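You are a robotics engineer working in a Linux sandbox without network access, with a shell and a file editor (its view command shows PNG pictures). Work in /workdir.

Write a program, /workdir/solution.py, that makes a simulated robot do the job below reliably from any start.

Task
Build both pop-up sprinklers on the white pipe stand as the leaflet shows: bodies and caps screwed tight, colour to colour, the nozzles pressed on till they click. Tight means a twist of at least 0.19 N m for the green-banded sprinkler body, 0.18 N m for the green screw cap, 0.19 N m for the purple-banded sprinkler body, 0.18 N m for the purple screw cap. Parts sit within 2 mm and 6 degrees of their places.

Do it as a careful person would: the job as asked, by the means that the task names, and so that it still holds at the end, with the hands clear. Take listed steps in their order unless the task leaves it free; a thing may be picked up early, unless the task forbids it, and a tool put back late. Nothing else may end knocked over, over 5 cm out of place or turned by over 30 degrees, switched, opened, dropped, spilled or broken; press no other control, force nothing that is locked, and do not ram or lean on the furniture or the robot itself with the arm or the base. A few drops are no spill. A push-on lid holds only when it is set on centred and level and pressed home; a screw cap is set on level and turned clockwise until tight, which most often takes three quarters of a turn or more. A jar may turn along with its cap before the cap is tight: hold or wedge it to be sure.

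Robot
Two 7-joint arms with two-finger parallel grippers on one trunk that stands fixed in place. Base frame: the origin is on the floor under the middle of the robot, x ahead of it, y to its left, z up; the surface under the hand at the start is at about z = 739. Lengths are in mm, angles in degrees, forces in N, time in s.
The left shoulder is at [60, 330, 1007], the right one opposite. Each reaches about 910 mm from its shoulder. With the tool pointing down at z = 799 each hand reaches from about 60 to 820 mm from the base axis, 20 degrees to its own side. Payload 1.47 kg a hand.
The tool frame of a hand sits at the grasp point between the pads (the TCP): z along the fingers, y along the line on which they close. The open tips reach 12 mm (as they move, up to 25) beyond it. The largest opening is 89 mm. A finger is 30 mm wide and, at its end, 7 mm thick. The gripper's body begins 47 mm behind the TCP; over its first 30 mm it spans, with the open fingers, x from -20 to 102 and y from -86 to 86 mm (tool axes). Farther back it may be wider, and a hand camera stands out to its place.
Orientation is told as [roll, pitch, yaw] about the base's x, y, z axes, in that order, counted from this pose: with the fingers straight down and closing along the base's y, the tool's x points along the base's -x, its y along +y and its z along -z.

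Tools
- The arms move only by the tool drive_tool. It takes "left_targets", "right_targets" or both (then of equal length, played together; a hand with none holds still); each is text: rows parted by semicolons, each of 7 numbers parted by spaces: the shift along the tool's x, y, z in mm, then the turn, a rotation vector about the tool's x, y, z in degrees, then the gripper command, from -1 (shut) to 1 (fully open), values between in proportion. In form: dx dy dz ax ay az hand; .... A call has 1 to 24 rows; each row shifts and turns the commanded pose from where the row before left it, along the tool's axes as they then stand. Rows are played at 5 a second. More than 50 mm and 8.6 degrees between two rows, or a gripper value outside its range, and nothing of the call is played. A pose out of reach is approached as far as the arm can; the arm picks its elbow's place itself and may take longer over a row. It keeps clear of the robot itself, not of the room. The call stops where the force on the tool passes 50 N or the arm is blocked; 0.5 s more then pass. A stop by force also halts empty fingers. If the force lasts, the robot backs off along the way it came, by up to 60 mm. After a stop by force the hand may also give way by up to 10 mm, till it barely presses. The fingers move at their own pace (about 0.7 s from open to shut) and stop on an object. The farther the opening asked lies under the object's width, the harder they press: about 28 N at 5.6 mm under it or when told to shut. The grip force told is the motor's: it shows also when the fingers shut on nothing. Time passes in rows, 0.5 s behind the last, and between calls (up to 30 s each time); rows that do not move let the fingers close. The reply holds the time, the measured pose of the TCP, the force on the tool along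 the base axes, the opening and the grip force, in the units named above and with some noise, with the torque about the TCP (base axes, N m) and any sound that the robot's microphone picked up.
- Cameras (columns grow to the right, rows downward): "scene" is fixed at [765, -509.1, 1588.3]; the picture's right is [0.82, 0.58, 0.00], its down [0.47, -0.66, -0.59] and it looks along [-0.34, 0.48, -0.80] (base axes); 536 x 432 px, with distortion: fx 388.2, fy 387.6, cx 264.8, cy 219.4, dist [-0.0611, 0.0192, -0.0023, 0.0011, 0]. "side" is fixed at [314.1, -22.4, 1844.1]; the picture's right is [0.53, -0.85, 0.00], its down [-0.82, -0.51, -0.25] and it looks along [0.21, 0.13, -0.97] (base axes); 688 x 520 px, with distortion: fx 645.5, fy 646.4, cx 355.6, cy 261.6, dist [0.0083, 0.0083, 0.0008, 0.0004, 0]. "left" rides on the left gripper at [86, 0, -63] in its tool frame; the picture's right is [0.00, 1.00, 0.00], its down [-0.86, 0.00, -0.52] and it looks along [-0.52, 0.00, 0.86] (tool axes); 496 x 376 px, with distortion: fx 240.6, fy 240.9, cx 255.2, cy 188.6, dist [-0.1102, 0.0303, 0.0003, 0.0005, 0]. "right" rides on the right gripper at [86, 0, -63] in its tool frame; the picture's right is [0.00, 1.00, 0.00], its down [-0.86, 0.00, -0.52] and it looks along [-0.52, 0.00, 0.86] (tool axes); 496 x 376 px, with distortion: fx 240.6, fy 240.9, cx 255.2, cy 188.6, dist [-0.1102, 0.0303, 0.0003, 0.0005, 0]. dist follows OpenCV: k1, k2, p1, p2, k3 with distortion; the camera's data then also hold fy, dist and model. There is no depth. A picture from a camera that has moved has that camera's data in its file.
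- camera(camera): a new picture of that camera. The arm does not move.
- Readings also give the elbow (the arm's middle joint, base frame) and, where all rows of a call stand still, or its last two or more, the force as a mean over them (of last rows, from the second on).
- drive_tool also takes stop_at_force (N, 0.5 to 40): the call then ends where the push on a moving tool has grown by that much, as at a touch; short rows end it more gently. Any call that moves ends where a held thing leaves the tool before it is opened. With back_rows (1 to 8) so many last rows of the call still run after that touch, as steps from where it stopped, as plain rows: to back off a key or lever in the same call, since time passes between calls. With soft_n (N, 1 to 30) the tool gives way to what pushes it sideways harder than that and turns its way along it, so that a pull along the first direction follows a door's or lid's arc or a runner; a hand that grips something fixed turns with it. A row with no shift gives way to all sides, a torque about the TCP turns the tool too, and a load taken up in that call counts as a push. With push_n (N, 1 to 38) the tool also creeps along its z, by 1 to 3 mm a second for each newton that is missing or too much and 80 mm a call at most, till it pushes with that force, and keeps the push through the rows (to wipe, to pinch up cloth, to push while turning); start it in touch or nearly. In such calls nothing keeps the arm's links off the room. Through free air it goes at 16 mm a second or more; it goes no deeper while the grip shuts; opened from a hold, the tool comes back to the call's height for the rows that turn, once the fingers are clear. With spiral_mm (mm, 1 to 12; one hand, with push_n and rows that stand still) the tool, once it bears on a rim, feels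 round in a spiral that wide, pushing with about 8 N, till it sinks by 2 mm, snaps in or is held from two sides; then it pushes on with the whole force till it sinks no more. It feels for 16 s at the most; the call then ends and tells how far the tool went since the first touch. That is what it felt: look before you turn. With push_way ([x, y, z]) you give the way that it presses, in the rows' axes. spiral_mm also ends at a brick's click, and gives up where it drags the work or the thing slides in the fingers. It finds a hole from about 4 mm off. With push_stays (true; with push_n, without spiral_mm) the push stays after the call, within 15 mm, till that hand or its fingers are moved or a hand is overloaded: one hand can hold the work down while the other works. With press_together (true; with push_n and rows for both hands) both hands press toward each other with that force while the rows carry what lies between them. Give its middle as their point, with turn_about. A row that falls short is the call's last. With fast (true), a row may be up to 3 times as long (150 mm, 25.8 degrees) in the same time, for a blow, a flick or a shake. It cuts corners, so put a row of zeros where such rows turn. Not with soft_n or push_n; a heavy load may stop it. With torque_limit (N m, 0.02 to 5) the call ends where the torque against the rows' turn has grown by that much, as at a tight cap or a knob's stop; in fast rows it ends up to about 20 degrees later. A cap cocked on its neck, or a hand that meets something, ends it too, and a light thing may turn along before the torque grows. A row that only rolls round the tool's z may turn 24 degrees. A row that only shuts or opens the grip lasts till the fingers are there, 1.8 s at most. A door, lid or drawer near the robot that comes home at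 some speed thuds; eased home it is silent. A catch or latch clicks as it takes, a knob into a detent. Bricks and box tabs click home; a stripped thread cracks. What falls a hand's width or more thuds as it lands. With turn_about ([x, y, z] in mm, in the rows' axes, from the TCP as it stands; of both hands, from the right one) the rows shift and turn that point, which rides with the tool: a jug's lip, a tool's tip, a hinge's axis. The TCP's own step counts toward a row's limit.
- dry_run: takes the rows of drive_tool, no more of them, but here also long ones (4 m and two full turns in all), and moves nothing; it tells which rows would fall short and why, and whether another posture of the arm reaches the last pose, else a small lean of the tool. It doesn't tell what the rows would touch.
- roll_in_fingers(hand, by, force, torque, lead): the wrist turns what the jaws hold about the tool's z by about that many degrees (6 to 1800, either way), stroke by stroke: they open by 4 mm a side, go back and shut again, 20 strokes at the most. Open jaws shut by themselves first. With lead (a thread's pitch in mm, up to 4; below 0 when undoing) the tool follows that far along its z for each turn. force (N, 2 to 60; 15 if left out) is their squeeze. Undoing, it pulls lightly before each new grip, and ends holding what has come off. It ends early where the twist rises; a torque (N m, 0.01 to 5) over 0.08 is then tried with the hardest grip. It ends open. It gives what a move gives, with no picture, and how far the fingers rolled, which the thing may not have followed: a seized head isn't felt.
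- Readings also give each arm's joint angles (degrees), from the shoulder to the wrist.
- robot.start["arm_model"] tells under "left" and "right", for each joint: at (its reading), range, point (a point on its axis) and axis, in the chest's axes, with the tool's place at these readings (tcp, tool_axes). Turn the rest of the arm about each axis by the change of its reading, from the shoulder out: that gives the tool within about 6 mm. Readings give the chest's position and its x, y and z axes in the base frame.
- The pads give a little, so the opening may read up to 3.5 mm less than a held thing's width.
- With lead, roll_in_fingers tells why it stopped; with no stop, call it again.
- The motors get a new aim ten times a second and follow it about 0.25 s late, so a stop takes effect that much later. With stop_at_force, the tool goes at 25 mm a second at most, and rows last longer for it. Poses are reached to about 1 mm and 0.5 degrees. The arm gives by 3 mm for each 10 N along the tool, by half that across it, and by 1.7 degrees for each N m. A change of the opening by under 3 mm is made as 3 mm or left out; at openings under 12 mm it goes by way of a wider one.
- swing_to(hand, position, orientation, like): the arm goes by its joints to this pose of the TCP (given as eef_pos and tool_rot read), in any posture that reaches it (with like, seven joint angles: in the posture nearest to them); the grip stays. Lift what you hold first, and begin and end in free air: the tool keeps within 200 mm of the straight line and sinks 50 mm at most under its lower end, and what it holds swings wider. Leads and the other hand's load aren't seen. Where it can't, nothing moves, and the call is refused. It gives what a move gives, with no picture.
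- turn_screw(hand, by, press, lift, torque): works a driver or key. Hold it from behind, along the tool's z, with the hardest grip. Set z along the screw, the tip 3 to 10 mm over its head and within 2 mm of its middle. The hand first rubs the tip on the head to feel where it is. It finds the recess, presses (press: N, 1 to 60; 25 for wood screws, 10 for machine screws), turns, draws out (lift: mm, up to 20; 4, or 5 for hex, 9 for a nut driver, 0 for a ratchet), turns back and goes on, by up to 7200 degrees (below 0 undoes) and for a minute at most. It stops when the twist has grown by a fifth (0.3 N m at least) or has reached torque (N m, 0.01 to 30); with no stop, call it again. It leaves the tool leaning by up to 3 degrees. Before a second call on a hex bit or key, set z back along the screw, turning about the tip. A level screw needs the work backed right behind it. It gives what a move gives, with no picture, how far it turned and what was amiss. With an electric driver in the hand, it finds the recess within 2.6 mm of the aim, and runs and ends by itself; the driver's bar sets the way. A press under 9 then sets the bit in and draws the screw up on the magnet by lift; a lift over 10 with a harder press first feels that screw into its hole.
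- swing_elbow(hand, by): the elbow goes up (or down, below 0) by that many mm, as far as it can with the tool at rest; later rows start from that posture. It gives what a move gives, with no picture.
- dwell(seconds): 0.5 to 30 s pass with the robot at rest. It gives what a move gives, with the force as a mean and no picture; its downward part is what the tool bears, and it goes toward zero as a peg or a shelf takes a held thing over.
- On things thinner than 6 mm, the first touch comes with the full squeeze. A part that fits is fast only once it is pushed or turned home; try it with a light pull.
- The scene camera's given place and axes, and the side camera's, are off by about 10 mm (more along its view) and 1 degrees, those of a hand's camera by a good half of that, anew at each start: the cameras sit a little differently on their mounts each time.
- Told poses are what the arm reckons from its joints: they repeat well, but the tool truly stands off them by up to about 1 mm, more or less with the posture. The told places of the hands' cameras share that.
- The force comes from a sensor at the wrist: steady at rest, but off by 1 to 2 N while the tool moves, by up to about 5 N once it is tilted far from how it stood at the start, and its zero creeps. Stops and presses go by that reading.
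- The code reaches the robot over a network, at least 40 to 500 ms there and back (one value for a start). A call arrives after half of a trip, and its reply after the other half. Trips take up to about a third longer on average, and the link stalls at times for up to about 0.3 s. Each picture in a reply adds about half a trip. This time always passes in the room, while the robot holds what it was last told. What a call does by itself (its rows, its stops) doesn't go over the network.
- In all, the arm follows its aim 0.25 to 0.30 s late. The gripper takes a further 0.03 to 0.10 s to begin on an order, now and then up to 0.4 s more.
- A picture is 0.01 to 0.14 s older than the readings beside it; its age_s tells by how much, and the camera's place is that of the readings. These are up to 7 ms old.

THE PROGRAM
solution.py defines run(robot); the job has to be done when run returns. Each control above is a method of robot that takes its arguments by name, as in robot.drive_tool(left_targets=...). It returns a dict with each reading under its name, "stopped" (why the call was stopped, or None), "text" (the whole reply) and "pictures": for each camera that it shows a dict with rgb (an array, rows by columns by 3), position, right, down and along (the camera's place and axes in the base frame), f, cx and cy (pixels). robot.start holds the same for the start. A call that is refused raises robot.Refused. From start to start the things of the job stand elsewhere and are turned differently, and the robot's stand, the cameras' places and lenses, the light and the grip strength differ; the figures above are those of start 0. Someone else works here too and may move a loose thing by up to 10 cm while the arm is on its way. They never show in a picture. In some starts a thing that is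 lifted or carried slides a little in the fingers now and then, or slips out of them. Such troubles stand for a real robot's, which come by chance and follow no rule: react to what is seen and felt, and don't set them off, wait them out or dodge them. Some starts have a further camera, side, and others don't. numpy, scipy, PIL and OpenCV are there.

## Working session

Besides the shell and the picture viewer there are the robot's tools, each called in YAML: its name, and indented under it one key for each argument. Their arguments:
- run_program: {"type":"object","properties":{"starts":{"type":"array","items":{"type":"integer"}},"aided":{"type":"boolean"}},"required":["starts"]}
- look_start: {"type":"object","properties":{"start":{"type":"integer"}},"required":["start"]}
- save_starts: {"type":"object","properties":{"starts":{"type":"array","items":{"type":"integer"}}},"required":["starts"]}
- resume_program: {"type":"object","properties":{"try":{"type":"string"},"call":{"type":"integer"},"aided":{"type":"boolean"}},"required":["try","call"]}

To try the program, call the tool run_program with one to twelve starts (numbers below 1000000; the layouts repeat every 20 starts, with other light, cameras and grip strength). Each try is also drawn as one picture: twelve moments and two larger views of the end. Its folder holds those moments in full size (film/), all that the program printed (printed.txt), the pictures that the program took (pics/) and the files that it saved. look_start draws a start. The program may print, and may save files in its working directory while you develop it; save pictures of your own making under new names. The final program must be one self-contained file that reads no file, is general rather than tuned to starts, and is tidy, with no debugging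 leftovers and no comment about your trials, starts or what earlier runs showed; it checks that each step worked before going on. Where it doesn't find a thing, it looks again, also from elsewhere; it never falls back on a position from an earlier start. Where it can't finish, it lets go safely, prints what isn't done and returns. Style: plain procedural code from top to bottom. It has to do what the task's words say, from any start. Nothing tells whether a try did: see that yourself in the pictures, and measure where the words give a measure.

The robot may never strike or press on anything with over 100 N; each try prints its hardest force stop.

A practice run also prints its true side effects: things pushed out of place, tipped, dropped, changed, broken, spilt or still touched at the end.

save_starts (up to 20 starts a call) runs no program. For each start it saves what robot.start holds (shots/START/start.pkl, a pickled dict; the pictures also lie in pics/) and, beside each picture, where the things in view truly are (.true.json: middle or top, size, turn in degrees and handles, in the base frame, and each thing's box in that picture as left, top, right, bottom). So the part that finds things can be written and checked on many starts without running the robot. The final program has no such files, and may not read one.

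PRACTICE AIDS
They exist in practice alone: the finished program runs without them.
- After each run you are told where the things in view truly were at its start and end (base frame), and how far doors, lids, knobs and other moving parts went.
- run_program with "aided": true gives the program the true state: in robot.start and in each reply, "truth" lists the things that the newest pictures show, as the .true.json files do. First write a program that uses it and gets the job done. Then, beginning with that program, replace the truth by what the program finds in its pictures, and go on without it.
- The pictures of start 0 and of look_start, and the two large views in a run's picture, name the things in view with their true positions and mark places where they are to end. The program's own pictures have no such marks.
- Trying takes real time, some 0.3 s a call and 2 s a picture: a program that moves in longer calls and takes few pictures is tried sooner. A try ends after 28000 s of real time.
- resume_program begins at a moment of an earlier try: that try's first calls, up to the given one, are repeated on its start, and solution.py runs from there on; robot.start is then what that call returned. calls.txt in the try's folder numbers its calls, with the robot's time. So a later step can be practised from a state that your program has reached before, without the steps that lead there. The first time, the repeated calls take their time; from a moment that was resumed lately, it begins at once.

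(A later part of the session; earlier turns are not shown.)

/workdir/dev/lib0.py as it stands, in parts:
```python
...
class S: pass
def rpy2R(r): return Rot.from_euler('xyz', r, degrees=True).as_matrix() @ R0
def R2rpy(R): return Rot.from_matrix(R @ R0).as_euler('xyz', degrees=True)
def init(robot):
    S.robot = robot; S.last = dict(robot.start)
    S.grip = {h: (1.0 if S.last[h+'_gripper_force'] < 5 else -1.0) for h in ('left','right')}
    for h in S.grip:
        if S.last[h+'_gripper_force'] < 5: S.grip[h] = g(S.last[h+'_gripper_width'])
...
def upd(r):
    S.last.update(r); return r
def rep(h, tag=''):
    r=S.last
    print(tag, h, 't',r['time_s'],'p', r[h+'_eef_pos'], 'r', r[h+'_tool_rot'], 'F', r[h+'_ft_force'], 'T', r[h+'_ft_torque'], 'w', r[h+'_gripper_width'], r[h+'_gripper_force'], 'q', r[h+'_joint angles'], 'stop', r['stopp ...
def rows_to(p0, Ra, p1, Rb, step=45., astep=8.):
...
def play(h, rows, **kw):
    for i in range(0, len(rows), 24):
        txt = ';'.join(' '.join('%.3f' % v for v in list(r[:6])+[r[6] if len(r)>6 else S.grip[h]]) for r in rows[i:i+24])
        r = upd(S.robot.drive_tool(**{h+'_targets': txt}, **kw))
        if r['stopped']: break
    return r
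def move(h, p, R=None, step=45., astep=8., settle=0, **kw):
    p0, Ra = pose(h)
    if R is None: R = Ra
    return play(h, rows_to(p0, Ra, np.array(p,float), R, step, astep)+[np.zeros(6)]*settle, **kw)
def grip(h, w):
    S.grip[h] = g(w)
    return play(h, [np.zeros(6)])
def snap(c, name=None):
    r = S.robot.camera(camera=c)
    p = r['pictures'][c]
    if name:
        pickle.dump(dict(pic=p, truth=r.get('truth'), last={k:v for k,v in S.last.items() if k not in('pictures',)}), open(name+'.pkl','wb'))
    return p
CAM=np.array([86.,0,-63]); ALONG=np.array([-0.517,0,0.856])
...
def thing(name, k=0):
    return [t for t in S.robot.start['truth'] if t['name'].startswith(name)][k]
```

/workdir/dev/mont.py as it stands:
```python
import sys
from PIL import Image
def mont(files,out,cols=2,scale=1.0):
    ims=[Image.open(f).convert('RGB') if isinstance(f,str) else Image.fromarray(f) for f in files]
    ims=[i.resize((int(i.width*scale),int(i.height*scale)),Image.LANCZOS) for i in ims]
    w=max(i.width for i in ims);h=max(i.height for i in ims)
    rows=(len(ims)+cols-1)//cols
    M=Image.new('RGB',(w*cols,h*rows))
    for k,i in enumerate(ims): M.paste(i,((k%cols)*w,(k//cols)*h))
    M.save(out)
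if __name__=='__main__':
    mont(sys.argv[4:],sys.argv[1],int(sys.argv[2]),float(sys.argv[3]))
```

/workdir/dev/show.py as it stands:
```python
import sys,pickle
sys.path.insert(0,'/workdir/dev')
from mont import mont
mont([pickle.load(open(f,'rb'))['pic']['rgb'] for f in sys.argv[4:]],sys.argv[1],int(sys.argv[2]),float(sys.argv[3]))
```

View /workdir/v/a.png

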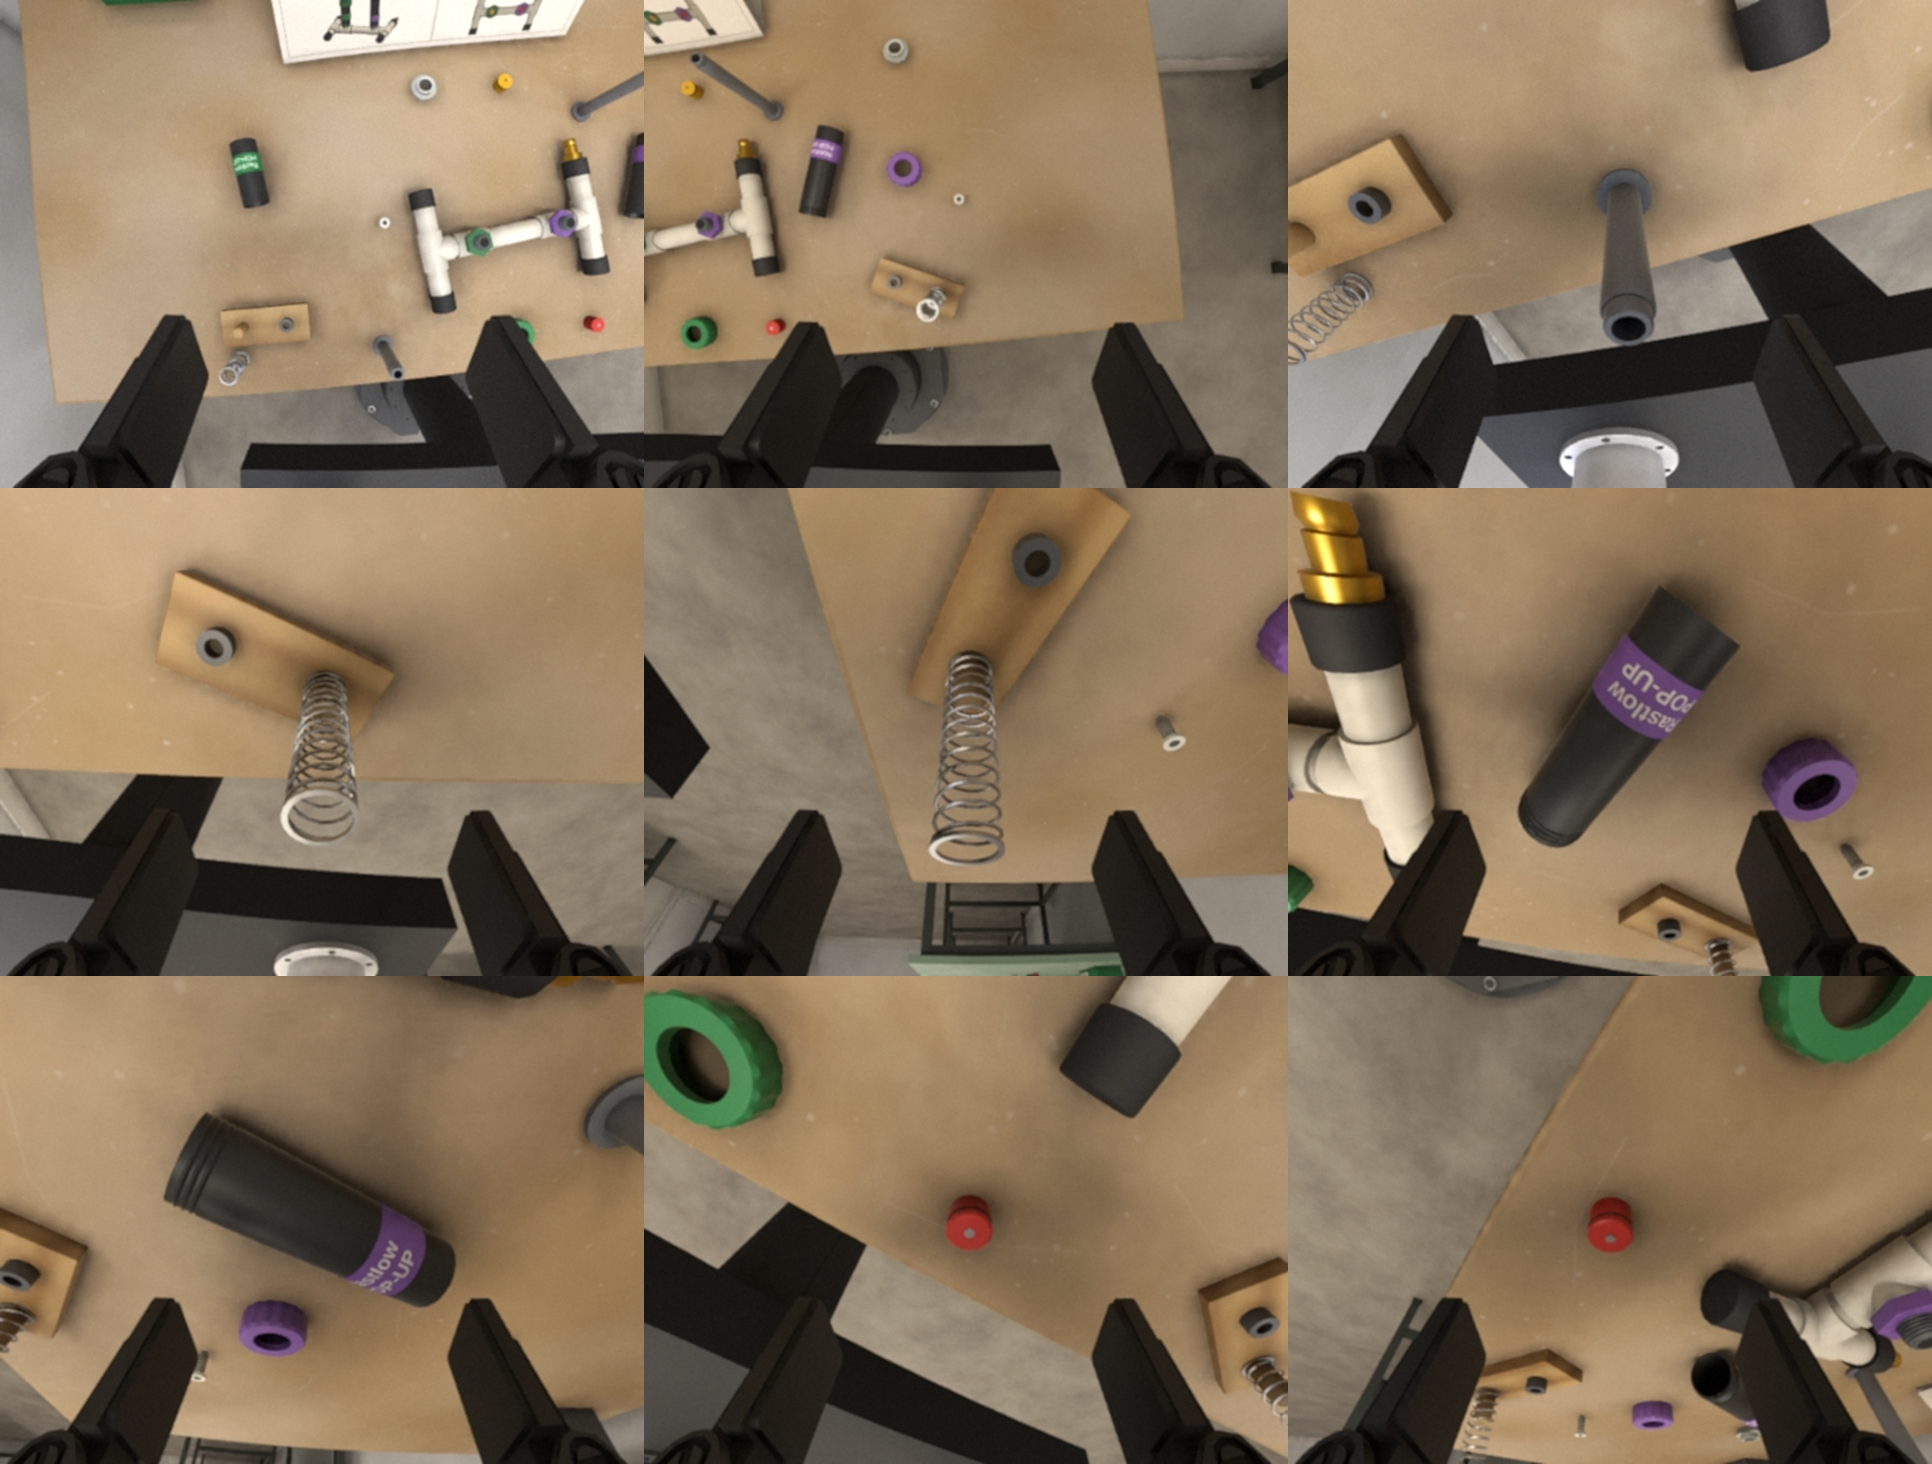

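```bash
cd /workdir && cat > dev/kin.py <<'E'
SHOULDER = {'left': np.array([60., 330., 1007.]), 'right': np.array([60., -330., 1007.])}
JLO = np.array([-175., -116, -175, -3, -175, -95, -175]); JHI = np.array([175., 118, 175, 181, 175, 178, 175])
def rz(a):
    c,s=np.cos(a),np.sin(a); o=np.zeros_like(c)
    return np.stack([c,-s,o,s,c,o,o,o,o+1],-1).reshape(np.shape(a)+(3,3))
def ry(a):
    c,s=np.cos(a),np.sin(a); o=np.zeros_like(c)
    return np.stack([c,o,s,o,o+1,o,-s,o,c],-1).reshape(np.shape(a)+(3,3))
def wrap(a): return (a+180)%360-180
def postures(h,p,R,step=3):
    q7=np.radians(np.tile(np.arange(-171,172,step),2)); sign=np.repeat([1,-1],len(q7)//2)
    R6=R@np.diag([-1.,-1,1])@rz(-q7)
    d=p-R6@[-76,0,246.8]-SHOULDER[h]
    l1,l2=np.hypot(52.5,293),np.hypot(77.5,342.5)
    with np.errstate(invalid='ignore'):
        q4=np.arctan2(52.5,293)+np.arctan2(77.5,342.5)+np.arccos(((d*d).sum(1)-l1*l1-l2*l2)/(2*l1*l2))
        d4=ry(-q4)@[52.5,0,293]+[-77.5,0,342.5]
        d6=np.einsum('nij,ni->nj',R6,d)
        q6=np.arctan2(-d6[:,0],d6[:,2])+sign*np.arccos(d4[:,2]/np.hypot(d6[:,0],d6[:,2]))
    R5=R6@ry(-q6); d5=np.einsum('nij,ni->nj',R5,d)
    q5=np.arctan2(0,d4[:,0])-np.arctan2(d5[:,1],d5[:,0])
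    R3=R5@rz(-q5)@ry(-q4)
    s=np.where(-R3[:,2,0]>=0,1,-1)
    q=np.stack([np.arctan2(s*R3[:,1,2],s*R3[:,0,2]),s*np.arccos(np.clip(R3[:,2,2],-1,1)),np.arctan2(s*R3[:,2,1],-s*R3[:,2,0]),q4,q5,q6,q7],1)
    q=np.degrees(q); q[:,[4,5]]=wrap(q[:,[4,5]])
    if h=='left': q[:,::2]*=-1
    return q[np.isfinite(q).all(1)]
def ik(h,p,R):
    q=postures(h,np.array(p,float),R,1)
    q=q[((q>JLO+8)&(q<JHI-8)).all(1)&(q[:,3]>38)&(q[:,3]<168)]
    if not len(q): return None,1e9
    c=((q/[120,150,90,1e3,90,1e3,200])**2).sum(1)
    return q[c.argmin()],c.min()
def ori(yaw,tilt=0):
    return rz(np.radians(yaw))@ry(np.radians(180-tilt))@np.diag([-1.,-1,1])
def swing(h,p,R):
    q,e=ik(h,p,R)
    if q is None: print('NO IK',h,p); return None
    try:
        r=upd(S.robot.swing_to(hand=h,position=[float(v) for v in p],orientation=[float(v) for v in R2rpy(R)],like=[float(v) for v in q]))
    except S.robot.Refused as e:
        print('refused',h,np.round(p),np.round(q),e); return None
    dq=np.abs(np.array(r[h+'_joint angles'])-q).max()
    if dq>8: print('posture differs',np.round(q),r[h+'_joint angles'])
    return r
def azim(h,p): return np.degrees(np.arctan2(p[1]-(330 if h=='left' else -330),p[0]-60))
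E
cat > dev/e3.py <<'E'
def run(robot):
    init(robot)
    swing('right',[560,-480,900],ori(0,31)); rep('right')
    swing('left',[560,600,900],ori(0,31)); rep('left')
    for h in ('left','right'):
        for w in (88.7,70,50,35,20,0):
            grip(h,w); rep(h,w); snap(h,f'fing_{h}_{int(w)}')
        grip(h,88.7)
    h='right'
    move(h,[500,-400,900],ori(0,0)); rep(h,'move')
    for i in range(3): play(h,[np.zeros(6)]); rep(h,'zero')
    upd(robot.dwell(seconds=2)); rep(h,'dwell')
    for d in ([.2,0,0],[.2,0,0],[.5,0,0],[-.2,0,0],[0,.2,0],[0,.5,0],[0,-.3,0],[0,0,.3],[0,0,-.3],[0,0,30],[0,0,-30]):
        play(h,[np.r_[d,0,0,0]]); rep(h,d)
    for i in range(4): move(h,[500,-400,900],ori(0,0)); rep(h,'fix')
    move(h,[600,-400,900],ori(0,0)); rep(h,'move');  upd(robot.dwell(seconds=2)); rep(h,'dwell')
    print(robot.dry_run(right_targets='300 0 0 0 0 0 1')['text'])
    for h in ('left','right'): swing(h,[350,SHOULDER[h][1]*1.6,1050],ori(np.sign(SHOULDER[h][1])*30,0))
    for h,names in (('left',['short riser stem','short riser spring','nozzle filter','green-b','green s','wiper','white pipe']),('right',['purple s','red','white pipe','tall riser stem'])):
      for n in names:
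        t=thing(n); c=np.array(t['centre']); az=azim(h,c)
        top=t['foot_top_z'][1]
        if n=='white pipe': c+=[-25,60,10] if h=='left' else [2,-66,10]
        views=[(0,0),(0,31),(90,-10),(100,35),(-90,0),(-130,25)]
        for i,(dy,tl) in enumerate(views):
            R=ori(az+dy,tl)
            d=100
            while (c-R@(CAM+d*ALONG))[2]<max(top+(5 if tl==0 else 20),805): d+=2
            p=c-R@(CAM+d*ALONG)
            if ik(h,p,R)[0] is None or not swing(h,[p[0],p[1],930],R): print('skip',n,i); continue
            move(h,p,R,settle=2); rep(h,n); snap(h,h[0]+'_'+n.replace(' ','_')+str(i)); move(h,[p[0],p[1],930])
      swing(h,[350,SHOULDER[h][1]*1.6,1050],ori(np.sign(SHOULDER[h][1])*30,0))
E
cat dev/lib0.py dev/kin.py dev/e3.py > solution.py; python3 -c "
exec(open('solution.py').read()); import time;t=time.time()
print(ik('right',[450,-330,1080],ori(0,31)),time.time()-t)
q=postures('left',np.array([796.4, 122.3, 854.5]),rpy2R([-0.4, -15.1, 8.0]),1); print(q[np.abs(q[:,6]+135)<.5])
print(ik('right',[591.6, -128.9, 815.8],rpy2R([-0.1, -10.4, -68.9])))
"
```

```text
(array([ -0.        , -41.15170279,  -0.        , 145.4947322 ,
         0.        ,  44.65697059,   0.        ]), np.float64(0.0984279684656948)) 0.001466989517211914
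[]
(array([ 20.06873839,  29.68464268,   4.49562788, 102.80074972,
       -16.69288378,  49.44701237, -76.        ]), np.float64(0.2614421856621263))
```

run_program:
  starts: [0]
  aided: true

```text
start 0: the program ran to its end; ended at 413 s after 299 calls; force stops 0; side effects: none; picture: runs/005_start0/film.png
truly, at the start (base frame, mm): white pipe stand middle [520.0, 86.0, 765.0], turned -78.0 degrees; short riser stem middle [349.0, 259.0, 788.0], turned 155.0 degrees; short riser spring middle [328.0, 456.0, 769.0], turned -28.0 degrees; wiper seal middle [710.0, 201.0, 746.0], turned 146.0 degrees; nozzle filter middle [518.0, 261.0, 750.0], turned -48.0 degrees; tall riser stem middle [687.0, -39.0, 806.0], turned 101.0 degrees; tall riser spring middle [423.0, -285.0, 798.0], turned -108.0 degrees; wiper seal middle [770.0, -220.0, 746.0], turned 34.0 degrees; nozzle filter middle [553.0, -313.0, 750.0], turned 98.0 degrees; green-banded sprinkler body middle [583.0, 440.0, 758.0], turned 14.0 degrees; green screw cap middle [363.0, 69.0, 748.0], turned 111.0 degrees; yellow spray nozzle middle [720.0, 87.0, 747.0], turned 92.0 degrees; purple-banded sprinkler body middle [590.0, -125.0, 758.0], turned -12.0 degrees; purple screw cap middle [595.0, -238.0, 748.0], turned 77.0 degrees; red spray nozzle middle [375.0, -52.0, 747.0], turned 107.0 degrees; wooden parts holder middle [379.0, 420.0, 758.0], turned -84.0 degrees
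truly, at the end (base frame, mm): white pipe stand middle [520.0, 86.0, 765.0], turned -78.0 degrees; short riser stem middle [349.0, 259.0, 788.0], turned 155.0 degrees; short riser spring middle [328.0, 456.0, 769.0], turned -28.0 degrees; wiper seal middle [710.0, 201.0, 746.0], turned 146.0 degrees; nozzle filter middle [518.0, 261.0, 750.0], turned -48.0 degrees; tall riser stem middle [687.0, -39.0, 806.0], turned 101.0 degrees; tall riser spring middle [423.0, -285.0, 798.0], turned -108.0 degrees; wiper seal middle [770.0, -220.0, 746.0], turned 34.0 degrees; nozzle filter middle [553.0, -313.0, 750.0], turned 98.0 degrees; green-banded sprinkler body middle [583.0, 440.0, 758.0], turned 14.0 degrees; green screw cap middle [363.0, 69.0, 748.0], turned 111.0 degrees; yellow spray nozzle middle [720.0, 87.0, 747.0], turned 92.0 degrees; purple-banded sprinkler body middle [590.0, -125.0, 758.0], turned -12.0 degrees; purple screw cap middle [595.0, -238.0, 748.0], turned 77.0 degrees; red spray nozzle middle [375.0, -52.0, 747.0], turned 107.0 degrees; wooden parts holder middle [379.0, 420.0, 758.0], turned -84.0 degrees
 t 334.1 p [376.7, -55.3, 805.3] r [0.1, -10.1, -48.3] F [0.0, 0.0, 0.0] T [0.01, -0.01, 0.01] w 88.7 0.1 q [29.6, 7.6, 14.6, 138.1, -20.3, 36.6, -71.0] stop None
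red right t 338.9 p [410.0, -80.5, 805.1] r [-0.2, 35.1, -38.6] F [0.3, -0.1, 0.2] T [-0.04, 0.03, 0.03] w 88.7 0.0 q [6.7, 21.0, 15.8, 122.0, 28.7, 59.6, -138.6] stop None
red right t 347.0 p [366.4, -42.2, 806.3] r [-0.1, 0.1, 131.5] F [0.6, -0.1, 0.5] T [0.0, 0.09, 0.01] w 88.7 0.1 q [25.2, 7.1, 17.9, 138.8, -4.0, 34.4, 94.7] stop None
red right t 351.9 p [374.3, -16.5, 807.0] r [0.0, 25.0, 91.4] F [0.3, 0.1, 0.0] T [0.0, 0.06, -0.02] w 88.7 0.0 q [40.3, 23.3, 12.9, 114.1, -22.5, 65.4, 155.1] stop None
white pipe right t 358.7 p [500.8, 0.2, 807.1] r [0.4, 0.0, -138.0] F [0.1, 0.1, -0.1] T [0.0, 0.0, 0.01] w 88.7 0.1 q [28.5, 27.3, 9.2, 108.6, -6.5, 44.5, -0.6] stop None
white pipe right t 365.1 p [490.7, -7.1, 813.0] r [-0.4, 30.9, -138.0] F [0.8, -0.4, 0.4] T [0.02, 0.1, 0.06] w 88.7 0.0 q [22.7, 18.3, 15.5, 138.5, 12.1, -7.2, -18.4] stop None
white pipe right t 370.2 p [537.0, 3.8, 812.9] r [0.2, -10.1, -48.0] F [0.3, -0.4, 0.1] T [0.07, 0.04, 0.01] w 88.7 0.0 q [30.0, 31.7, 9.3, 100.8, -20.0, 48.7, -80.7] stop None
white pipe right t 374.7 p [555.2, -6.9, 813.3] r [-0.2, 35.0, -38.1] F [0.3, -0.2, 0.1] T [-0.02, 0.04, 0.01] w 88.7 0.0 q [9.0, 49.1, 19.4, 76.1, 16.5, 74.6, -124.7] stop None
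white pipe right t 382.6 p [503.3, 40.8, 806.4] r [0.0, 0.0, 132.1] F [0.5, 0.2, 0.0] T [-0.03, 0.07, 0.01] w 88.7 0.0 q [34.9, 31.6, 5.8, 101.3, -4.1, 47.2, 90.5] stop None
white pipe right t 387.2 p [520.1, 57.0, 813.2] r [0.1, 25.0, 92.1] F [0.3, -0.1, -0.1] T [0.03, 0.05, -0.02] w 88.7 0.0 q [48.6, 50.5, -2.9, 67.3, -15.5, 80.5, 139.3] stop None
tall riser stem right t 393.4 p [682.3, -40.3, 877.4] r [-0.3, -0.1, -155.4] F [0.4, 0.0, 0.4] T [0.0, 0.04, 0.01] w 88.7 0.0 q [22.9, 51.0, 3.8, 56.1, -2.8, 73.0, 1.5] stop None
tall riser stem right t 398.0 p [650.3, -56.0, 893.4] r [-0.1, 31.2, -154.8] F [0.6, 0.1, 0.3] T [-0.01, 0.07, 0.02] w 88.7 0.1 q [20.8, 23.2, 4.1, 112.5, -4.1, 13.2, 2.5] stop None
tall riser stem right t 402.8 p [677.5, -19.1, 894.0] r [-0.1, -9.9, -65.1] F [0.5, 0.1, 0.5] T [0.02, 0.05, -0.01] w 88.7 0.0 q [27.5, 54.0, 5.5, 48.5, -14.6, 79.2, -81.1] stop None
skip tall riser stem 3
tall riser stem right t 409.5 p [685.2, -35.2, 878.6] r [0.0, 0.0, 115.3] F [0.6, -0.1, 0.4] T [0.04, 0.06, 0.01] w 88.7 0.1 q [26.4, 52.6, -2.4, 53.1, 2.0, 74.4, 89.1] stop None
skip tall riser stem 5
```

```bash
cd /workdir; cd runs/005_start0; head -40 printed.txt | cut -c1-170; grep -E "skip|refused|differs|NO IK" printed.txt | cut -c1-250
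```

```text
posture differs [ -9.   2.  -7. 138.  39.  13. -51.] [2.2, 2.2, -17.7, 137.3, 38.9, 13.6, -51.0]
 right t 2.6 p [560.1, -480.0, 900.5] r [-0.1, 30.8, 179.8] F [0.2, 0.6, 0.0] T [-0.07, 0.02, -0.06] w 88.7 0.0 q [2.2, 2.2, -17.7, 137.3, 38.9, 13.6, -51.0] stop None
 left t 5.9 p [559.5, 600.2, 900.3] r [-0.2, 31.0, 179.7] F [-0.3, 0.0, 0.0] T [0.01, -0.02, -0.01] w 88.7 0.1 q [-32.0, 10.4, 2.0, 125.1, 41.6, 22.3, -66.2] stop None
88.7 left t 6.7 p [559.6, 599.8, 899.8] r [0.0, 31.0, 179.8] F [-0.3, -0.4, -0.1] T [0.06, -0.02, 0.02] w 88.7 0.0 q [-31.9, 10.5, 1.9, 125.0, 41.6, 22.5, -66.1] stop Non
70 left t 8.0 p [559.6, 599.8, 899.9] r [0.0, 31.0, 179.8] F [-0.2, -0.3, 0.1] T [0.05, 0.0, 0.01] w 70.0 0.0 q [-31.9, 10.5, 1.9, 125.0, 41.6, 22.5, -66.1] stop None
50 left t 9.1 p [559.6, 599.8, 899.9] r [0.0, 31.0, 179.8] F [0.0, -0.2, -0.3] T [0.04, 0.0, 0.0] w 50.0 0.1 q [-31.9, 10.5, 1.9, 125.0, 41.6, 22.5, -66.2] stop None
35 left t 10.4 p [559.6, 599.8, 899.9] r [0.0, 31.0, 179.8] F [-0.2, 0.1, 0.1] T [0.0, -0.01, -0.02] w 34.9 0.0 q [-31.9, 10.5, 1.9, 125.0, 41.6, 22.5, -66.1] stop None
20 left t 11.6 p [559.6, 599.8, 899.9] r [0.0, 31.0, 179.8] F [-0.3, -0.1, -0.1] T [0.02, -0.03, -0.01] w 20.1 0.1 q [-31.9, 10.5, 1.9, 125.0, 41.6, 22.5, -66.1] stop Non
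0 left t 12.9 p [559.6, 599.7, 899.9] r [0.0, 31.0, 179.8] F [-0.4, -0.4, -0.2] T [0.06, -0.05, 0.02] w 0.0 22.5 q [-31.9, 10.5, 1.9, 125.0, 41.6, 22.5, -66.1] stop None
88.7 right t 15.2 p [560.0, -480.0, 900.4] r [0.0, 30.8, 180.0] F [0.3, -0.1, -0.1] T [0.0, 0.02, 0.0] w 88.7 0.1 q [2.2, 2.2, -17.7, 137.3, 38.8, 13.5, -51.0] stop None
70 right t 16.6 p [560.0, -480.0, 900.5] r [0.0, 30.8, 180.0] F [0.6, 0.4, 0.0] T [-0.06, 0.06, -0.04] w 70.0 0.1 q [2.2, 2.2, -17.7, 137.3, 38.8, 13.5, -51.0] stop None
50 right t 18.0 p [560.0, -480.0, 900.4] r [0.0, 30.8, 180.0] F [0.5, 0.2, -0.1] T [-0.03, 0.04, -0.02] w 50.0 0.0 q [2.2, 2.2, -17.7, 137.3, 38.8, 13.5, -51.0] stop None
35 right t 19.1 p [560.0, -480.0, 900.4] r [0.0, 30.8, 180.0] F [0.2, 0.4, 0.1] T [-0.06, 0.02, -0.03] w 34.9 0.1 q [2.2, 2.2, -17.7, 137.3, 38.8, 13.5, -51.0] stop None
20 right t 20.2 p [560.0, -480.0, 900.4] r [0.0, 30.8, 180.0] F [0.4, 0.4, -0.2] T [-0.06, 0.03, -0.03] w 20.1 0.1 q [2.2, 2.2, -17.7, 137.3, 38.8, 13.5, -51.0] stop None
0 right t 21.6 p [560.0, -480.0, 900.4] r [0.0, 30.8, 180.0] F [0.4, 0.4, 0.0] T [-0.06, 0.03, -0.04] w 0.0 23.2 q [2.2, 2.2, -17.7, 137.3, 38.8, 13.5, -51.0] stop None
move right t 24.6 p [500.3, -400.0, 900.0] r [0.2, 0.1, 179.8] F [0.4, 0.6, 0.0] T [-0.09, 0.03, 0.0] w 88.7 0.0 q [6.0, 0.1, -14.9, 128.5, -0.3, 51.2, -8.6] stop None
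zero right t 25.5 p [499.9, -400.1, 900.0] r [0.1, 0.1, 179.8] F [0.1, 0.3, 0.0] T [-0.04, 0.0, 0.01] w 88.7 0.0 q [6.0, 0.1, -15.0, 128.5, -0.1, 51.3, -8.8] stop None
zero right t 26.3 p [499.9, -400.1, 900.0] r [0.1, 0.1, 179.8] F [0.1, 0.1, 0.0] T [-0.01, 0.0, 0.0] w 88.7 0.2 q [6.0, 0.1, -15.0, 128.5, -0.1, 51.3, -8.8] stop None
zero right t 27.1 p [499.9, -400.1, 900.0] r [0.1, 0.1, 179.8] F [0.0, 0.2, 0.0] T [-0.02, -0.02, 0.01] w 88.7 0.1 q [6.0, 0.1, -15.0, 128.5, -0.1, 51.3, -8.8] stop None
dwell right t 29.7 p [499.9, -400.1, 900.0] r [0.1, 0.1, 179.8] F [-0.1, 0.1, 0.0] T [-0.02, -0.03, 0.01] w 88.7 0.1 q [6.0, 0.1, -15.0, 128.5, -0.1, 51.3, -8.8] stop Non
[0.2, 0, 0] right t 30.5 p [499.9, -400.1, 900.0] r [0.1, 0.1, 179.8] F [0.1, -0.1, -0.1] T [0.01, -0.01, 0.01] w 88.7 0.0 q [6.0, 0.1, -15.0, 128.5, -0.1, 51.3, -8.8] st
[0.2, 0, 0] right t 31.4 p [499.9, -400.1, 900.0] r [0.1, 0.1, 179.8] F [0.2, 0.3, 0.1] T [-0.04, 0.01, 0.01] w 88.7 0.0 q [6.0, 0.1, -15.0, 128.5, -0.1, 51.3, -8.8] stop
[0.5, 0, 0] right t 32.2 p [500.8, -399.2, 899.8] r [0.1, 0.1, 179.8] F [0.2, 0.1, -0.2] T [-0.01, 0.02, 0.0] w 88.7 0.0 q [6.0, 0.3, -14.9, 128.3, -0.1, 51.3, -8.7] stop
[-0.2, 0, 0] right t 33.0 p [500.6, -399.3, 899.7] r [0.1, 0.1, 179.8] F [0.1, 0.1, -0.3] T [-0.01, 0.0, 0.0] w 88.7 0.0 q [6.0, 0.3, -14.9, 128.4, -0.1, 51.3, -8.7] stop
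[0, 0.2, 0] right t 33.9 p [500.7, -399.3, 899.8] r [0.1, 0.1, 179.8] F [0.2, 0.0, -0.3] T [-0.01, 0.02, 0.0] w 88.7 0.0 q [6.0, 0.3, -14.9, 128.4, -0.1, 51.3, -8.7] stop
[0, 0.5, 0] right t 34.7 p [500.7, -401.1, 899.8] r [0.1, 0.1, 179.8] F [0.2, -0.2, -0.3] T [0.03, 0.02, 0.01] w 88.7 0.1 q [5.9, 0.3, -15.0, 128.4, 0.0, 51.3, -8.9] stop
[0, -0.3, 0] right t 35.5 p [500.7, -400.9, 899.8] r [0.1, 0.1, 179.8] F [0.6, -0.1, -0.2] T [0.01, 0.08, 0.01] w 88.7 0.0 q [5.9, 0.3, -15.0, 128.4, -0.1, 51.3, -8.9] st
[0, 0, 0.3] right t 36.4 p [501.4, -400.3, 899.0] r [0.1, 0.1, 179.8] F [0.2, -0.2, -0.3] T [0.03, 0.02, 0.01] w 88.7 0.0 q [5.9, 0.5, -15.0, 128.3, 0.0, 51.2, -8.9] stop
[0, 0, -0.3] right t 37.2 p [501.3, -400.4, 899.0] r [0.1, 0.1, 179.8] F [0.1, -0.1, -0.2] T [0.02, 0.01, 0.01] w 88.7 0.1 q [5.9, 0.5, -15.0, 128.3, 0.0, 51.1, -8.9] sto
[0, 0, 30] right t 38.0 p [500.6, -400.3, 869.0] r [0.1, 0.0, 179.8] F [0.4, -0.4, -0.1] T [0.05, 0.06, -0.01] w 88.7 0.0 q [5.8, 3.4, -14.9, 130.4, 1.1, 46.3, -9.6] stop
[0, 0, -30] right t 38.9 p [501.1, -400.2, 899.3] r [0.1, 0.1, 179.8] F [0.7, -0.1, 0.1] T [0.0, 0.1, 0.0] w 88.7 0.1 q [5.8, 0.3, -14.8, 128.4, 0.0, 51.1, -8.8] stop Non
fix right t 39.7 p [498.9, -400.0, 900.0] r [0.1, 0.1, -179.6] F [0.3, 0.1, -0.4] T [-0.01, 0.05, 0.0] w 88.7 0.1 q [5.8, 0.0, -14.8, 128.7, -0.2, 51.3, -9.3] stop None
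fix right t 40.5 p [501.2, -400.0, 900.7] r [-0.3, -0.1, 179.9] F [0.5, 0.0, -0.2] T [-0.01, 0.06, 0.01] w 88.7 0.1 q [5.7, 0.4, -14.8, 128.0, 0.4, 51.8, -9.3] stop None
fix right t 41.3 p [499.2, -400.1, 899.2] r [0.1, 0.1, 179.9] F [0.0, 0.0, -0.2] T [-0.01, 0.0, 0.01] w 88.7 0.0 q [5.8, 0.1, -14.8, 128.7, -0.1, 51.1, -8.8] stop None
fix right t 42.2 p [501.2, -400.2, 900.8] r [0.1, 0.2, 179.9] F [0.3, -0.5, -0.1] T [0.07, 0.04, 0.0] w 88.7 0.1 q [5.8, 0.2, -14.8, 128.3, -0.1, 51.3, -8.8] stop None
move right t 43.5 p [599.3, -400.0, 899.7] r [-0.3, -0.3, 179.9] F [0.6, -0.4, -0.1] T [0.05, 0.07, 0.01] w 88.7 0.2 q [4.6, 18.4, -13.4, 105.2, 5.3, 57.3, -11.0] stop No
dwell right t 46.0 p [598.6, -399.8, 898.9] r [-0.3, -0.2, 179.9] F [0.4, -0.4, -0.2] T [0.05, 0.05, 0.01] w 88.7 0.0 q [4.6, 18.2, -13.4, 105.6, 5.3, 57.0, -11.0] stop N
right hand would fall short: row 1 (row 1: the arm is stretched; short by 133.0 mm and 0.0 degrees; no clear posture reaches the last pose from here)
short riser stem left t 52.8 p [334.5, 262.8, 843.1] r [0.0, 0.1, 165.9] F [0.0, 0.0, -0.2] T [0.01, 0.01, -0.01] w 88.7 0.0 q [10.1, -25.7, 4.0, 163.9, 2.6, 41.7, -2.3] 
short riser stem left t 59.9 p [309.5, 268.3, 859.9] r [0.2, 31.0, 166.2] F [-0.3, 0.3, -0.1] T [-0.03, -0.02, -0.03] w 88.7 0.0 q [-16.3, -34.8, 6.0, 170.0, -133.7, -22.
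posture differs [ -9.   2.  -7. 138.  39.  13. -51.] [2.2, 2.2, -17.7, 137.3, 38.9, 13.6, -51.0]
skip short riser spring 1
posture differs [  9.  -2.   0. 125.  -0.  56.  -0.] [-3.7, -1.6, 12.1, 125.1, 0.6, 56.5, -0.6]
posture differs [ 17.   1. -11. 122.   0.  57. -92.] [5.6, 1.2, 1.2, 121.9, -0.2, 57.0, -91.6]
skip wiper 3
skip wiper 5
skip tall riser stem 3
skip tall riser stem 5
```

```bash
cd /workdir/runs/005_start0; python3 ../../dev/show.py ../../v/a.png 3 1.3 fing_left_{50,20,0}.pkl l_white_pipe{0,1}.pkl r_white_pipe2.pkl l_wiper{0,2}.pkl l_nozzle_filter2.pkl
```

```text
(no output)
```

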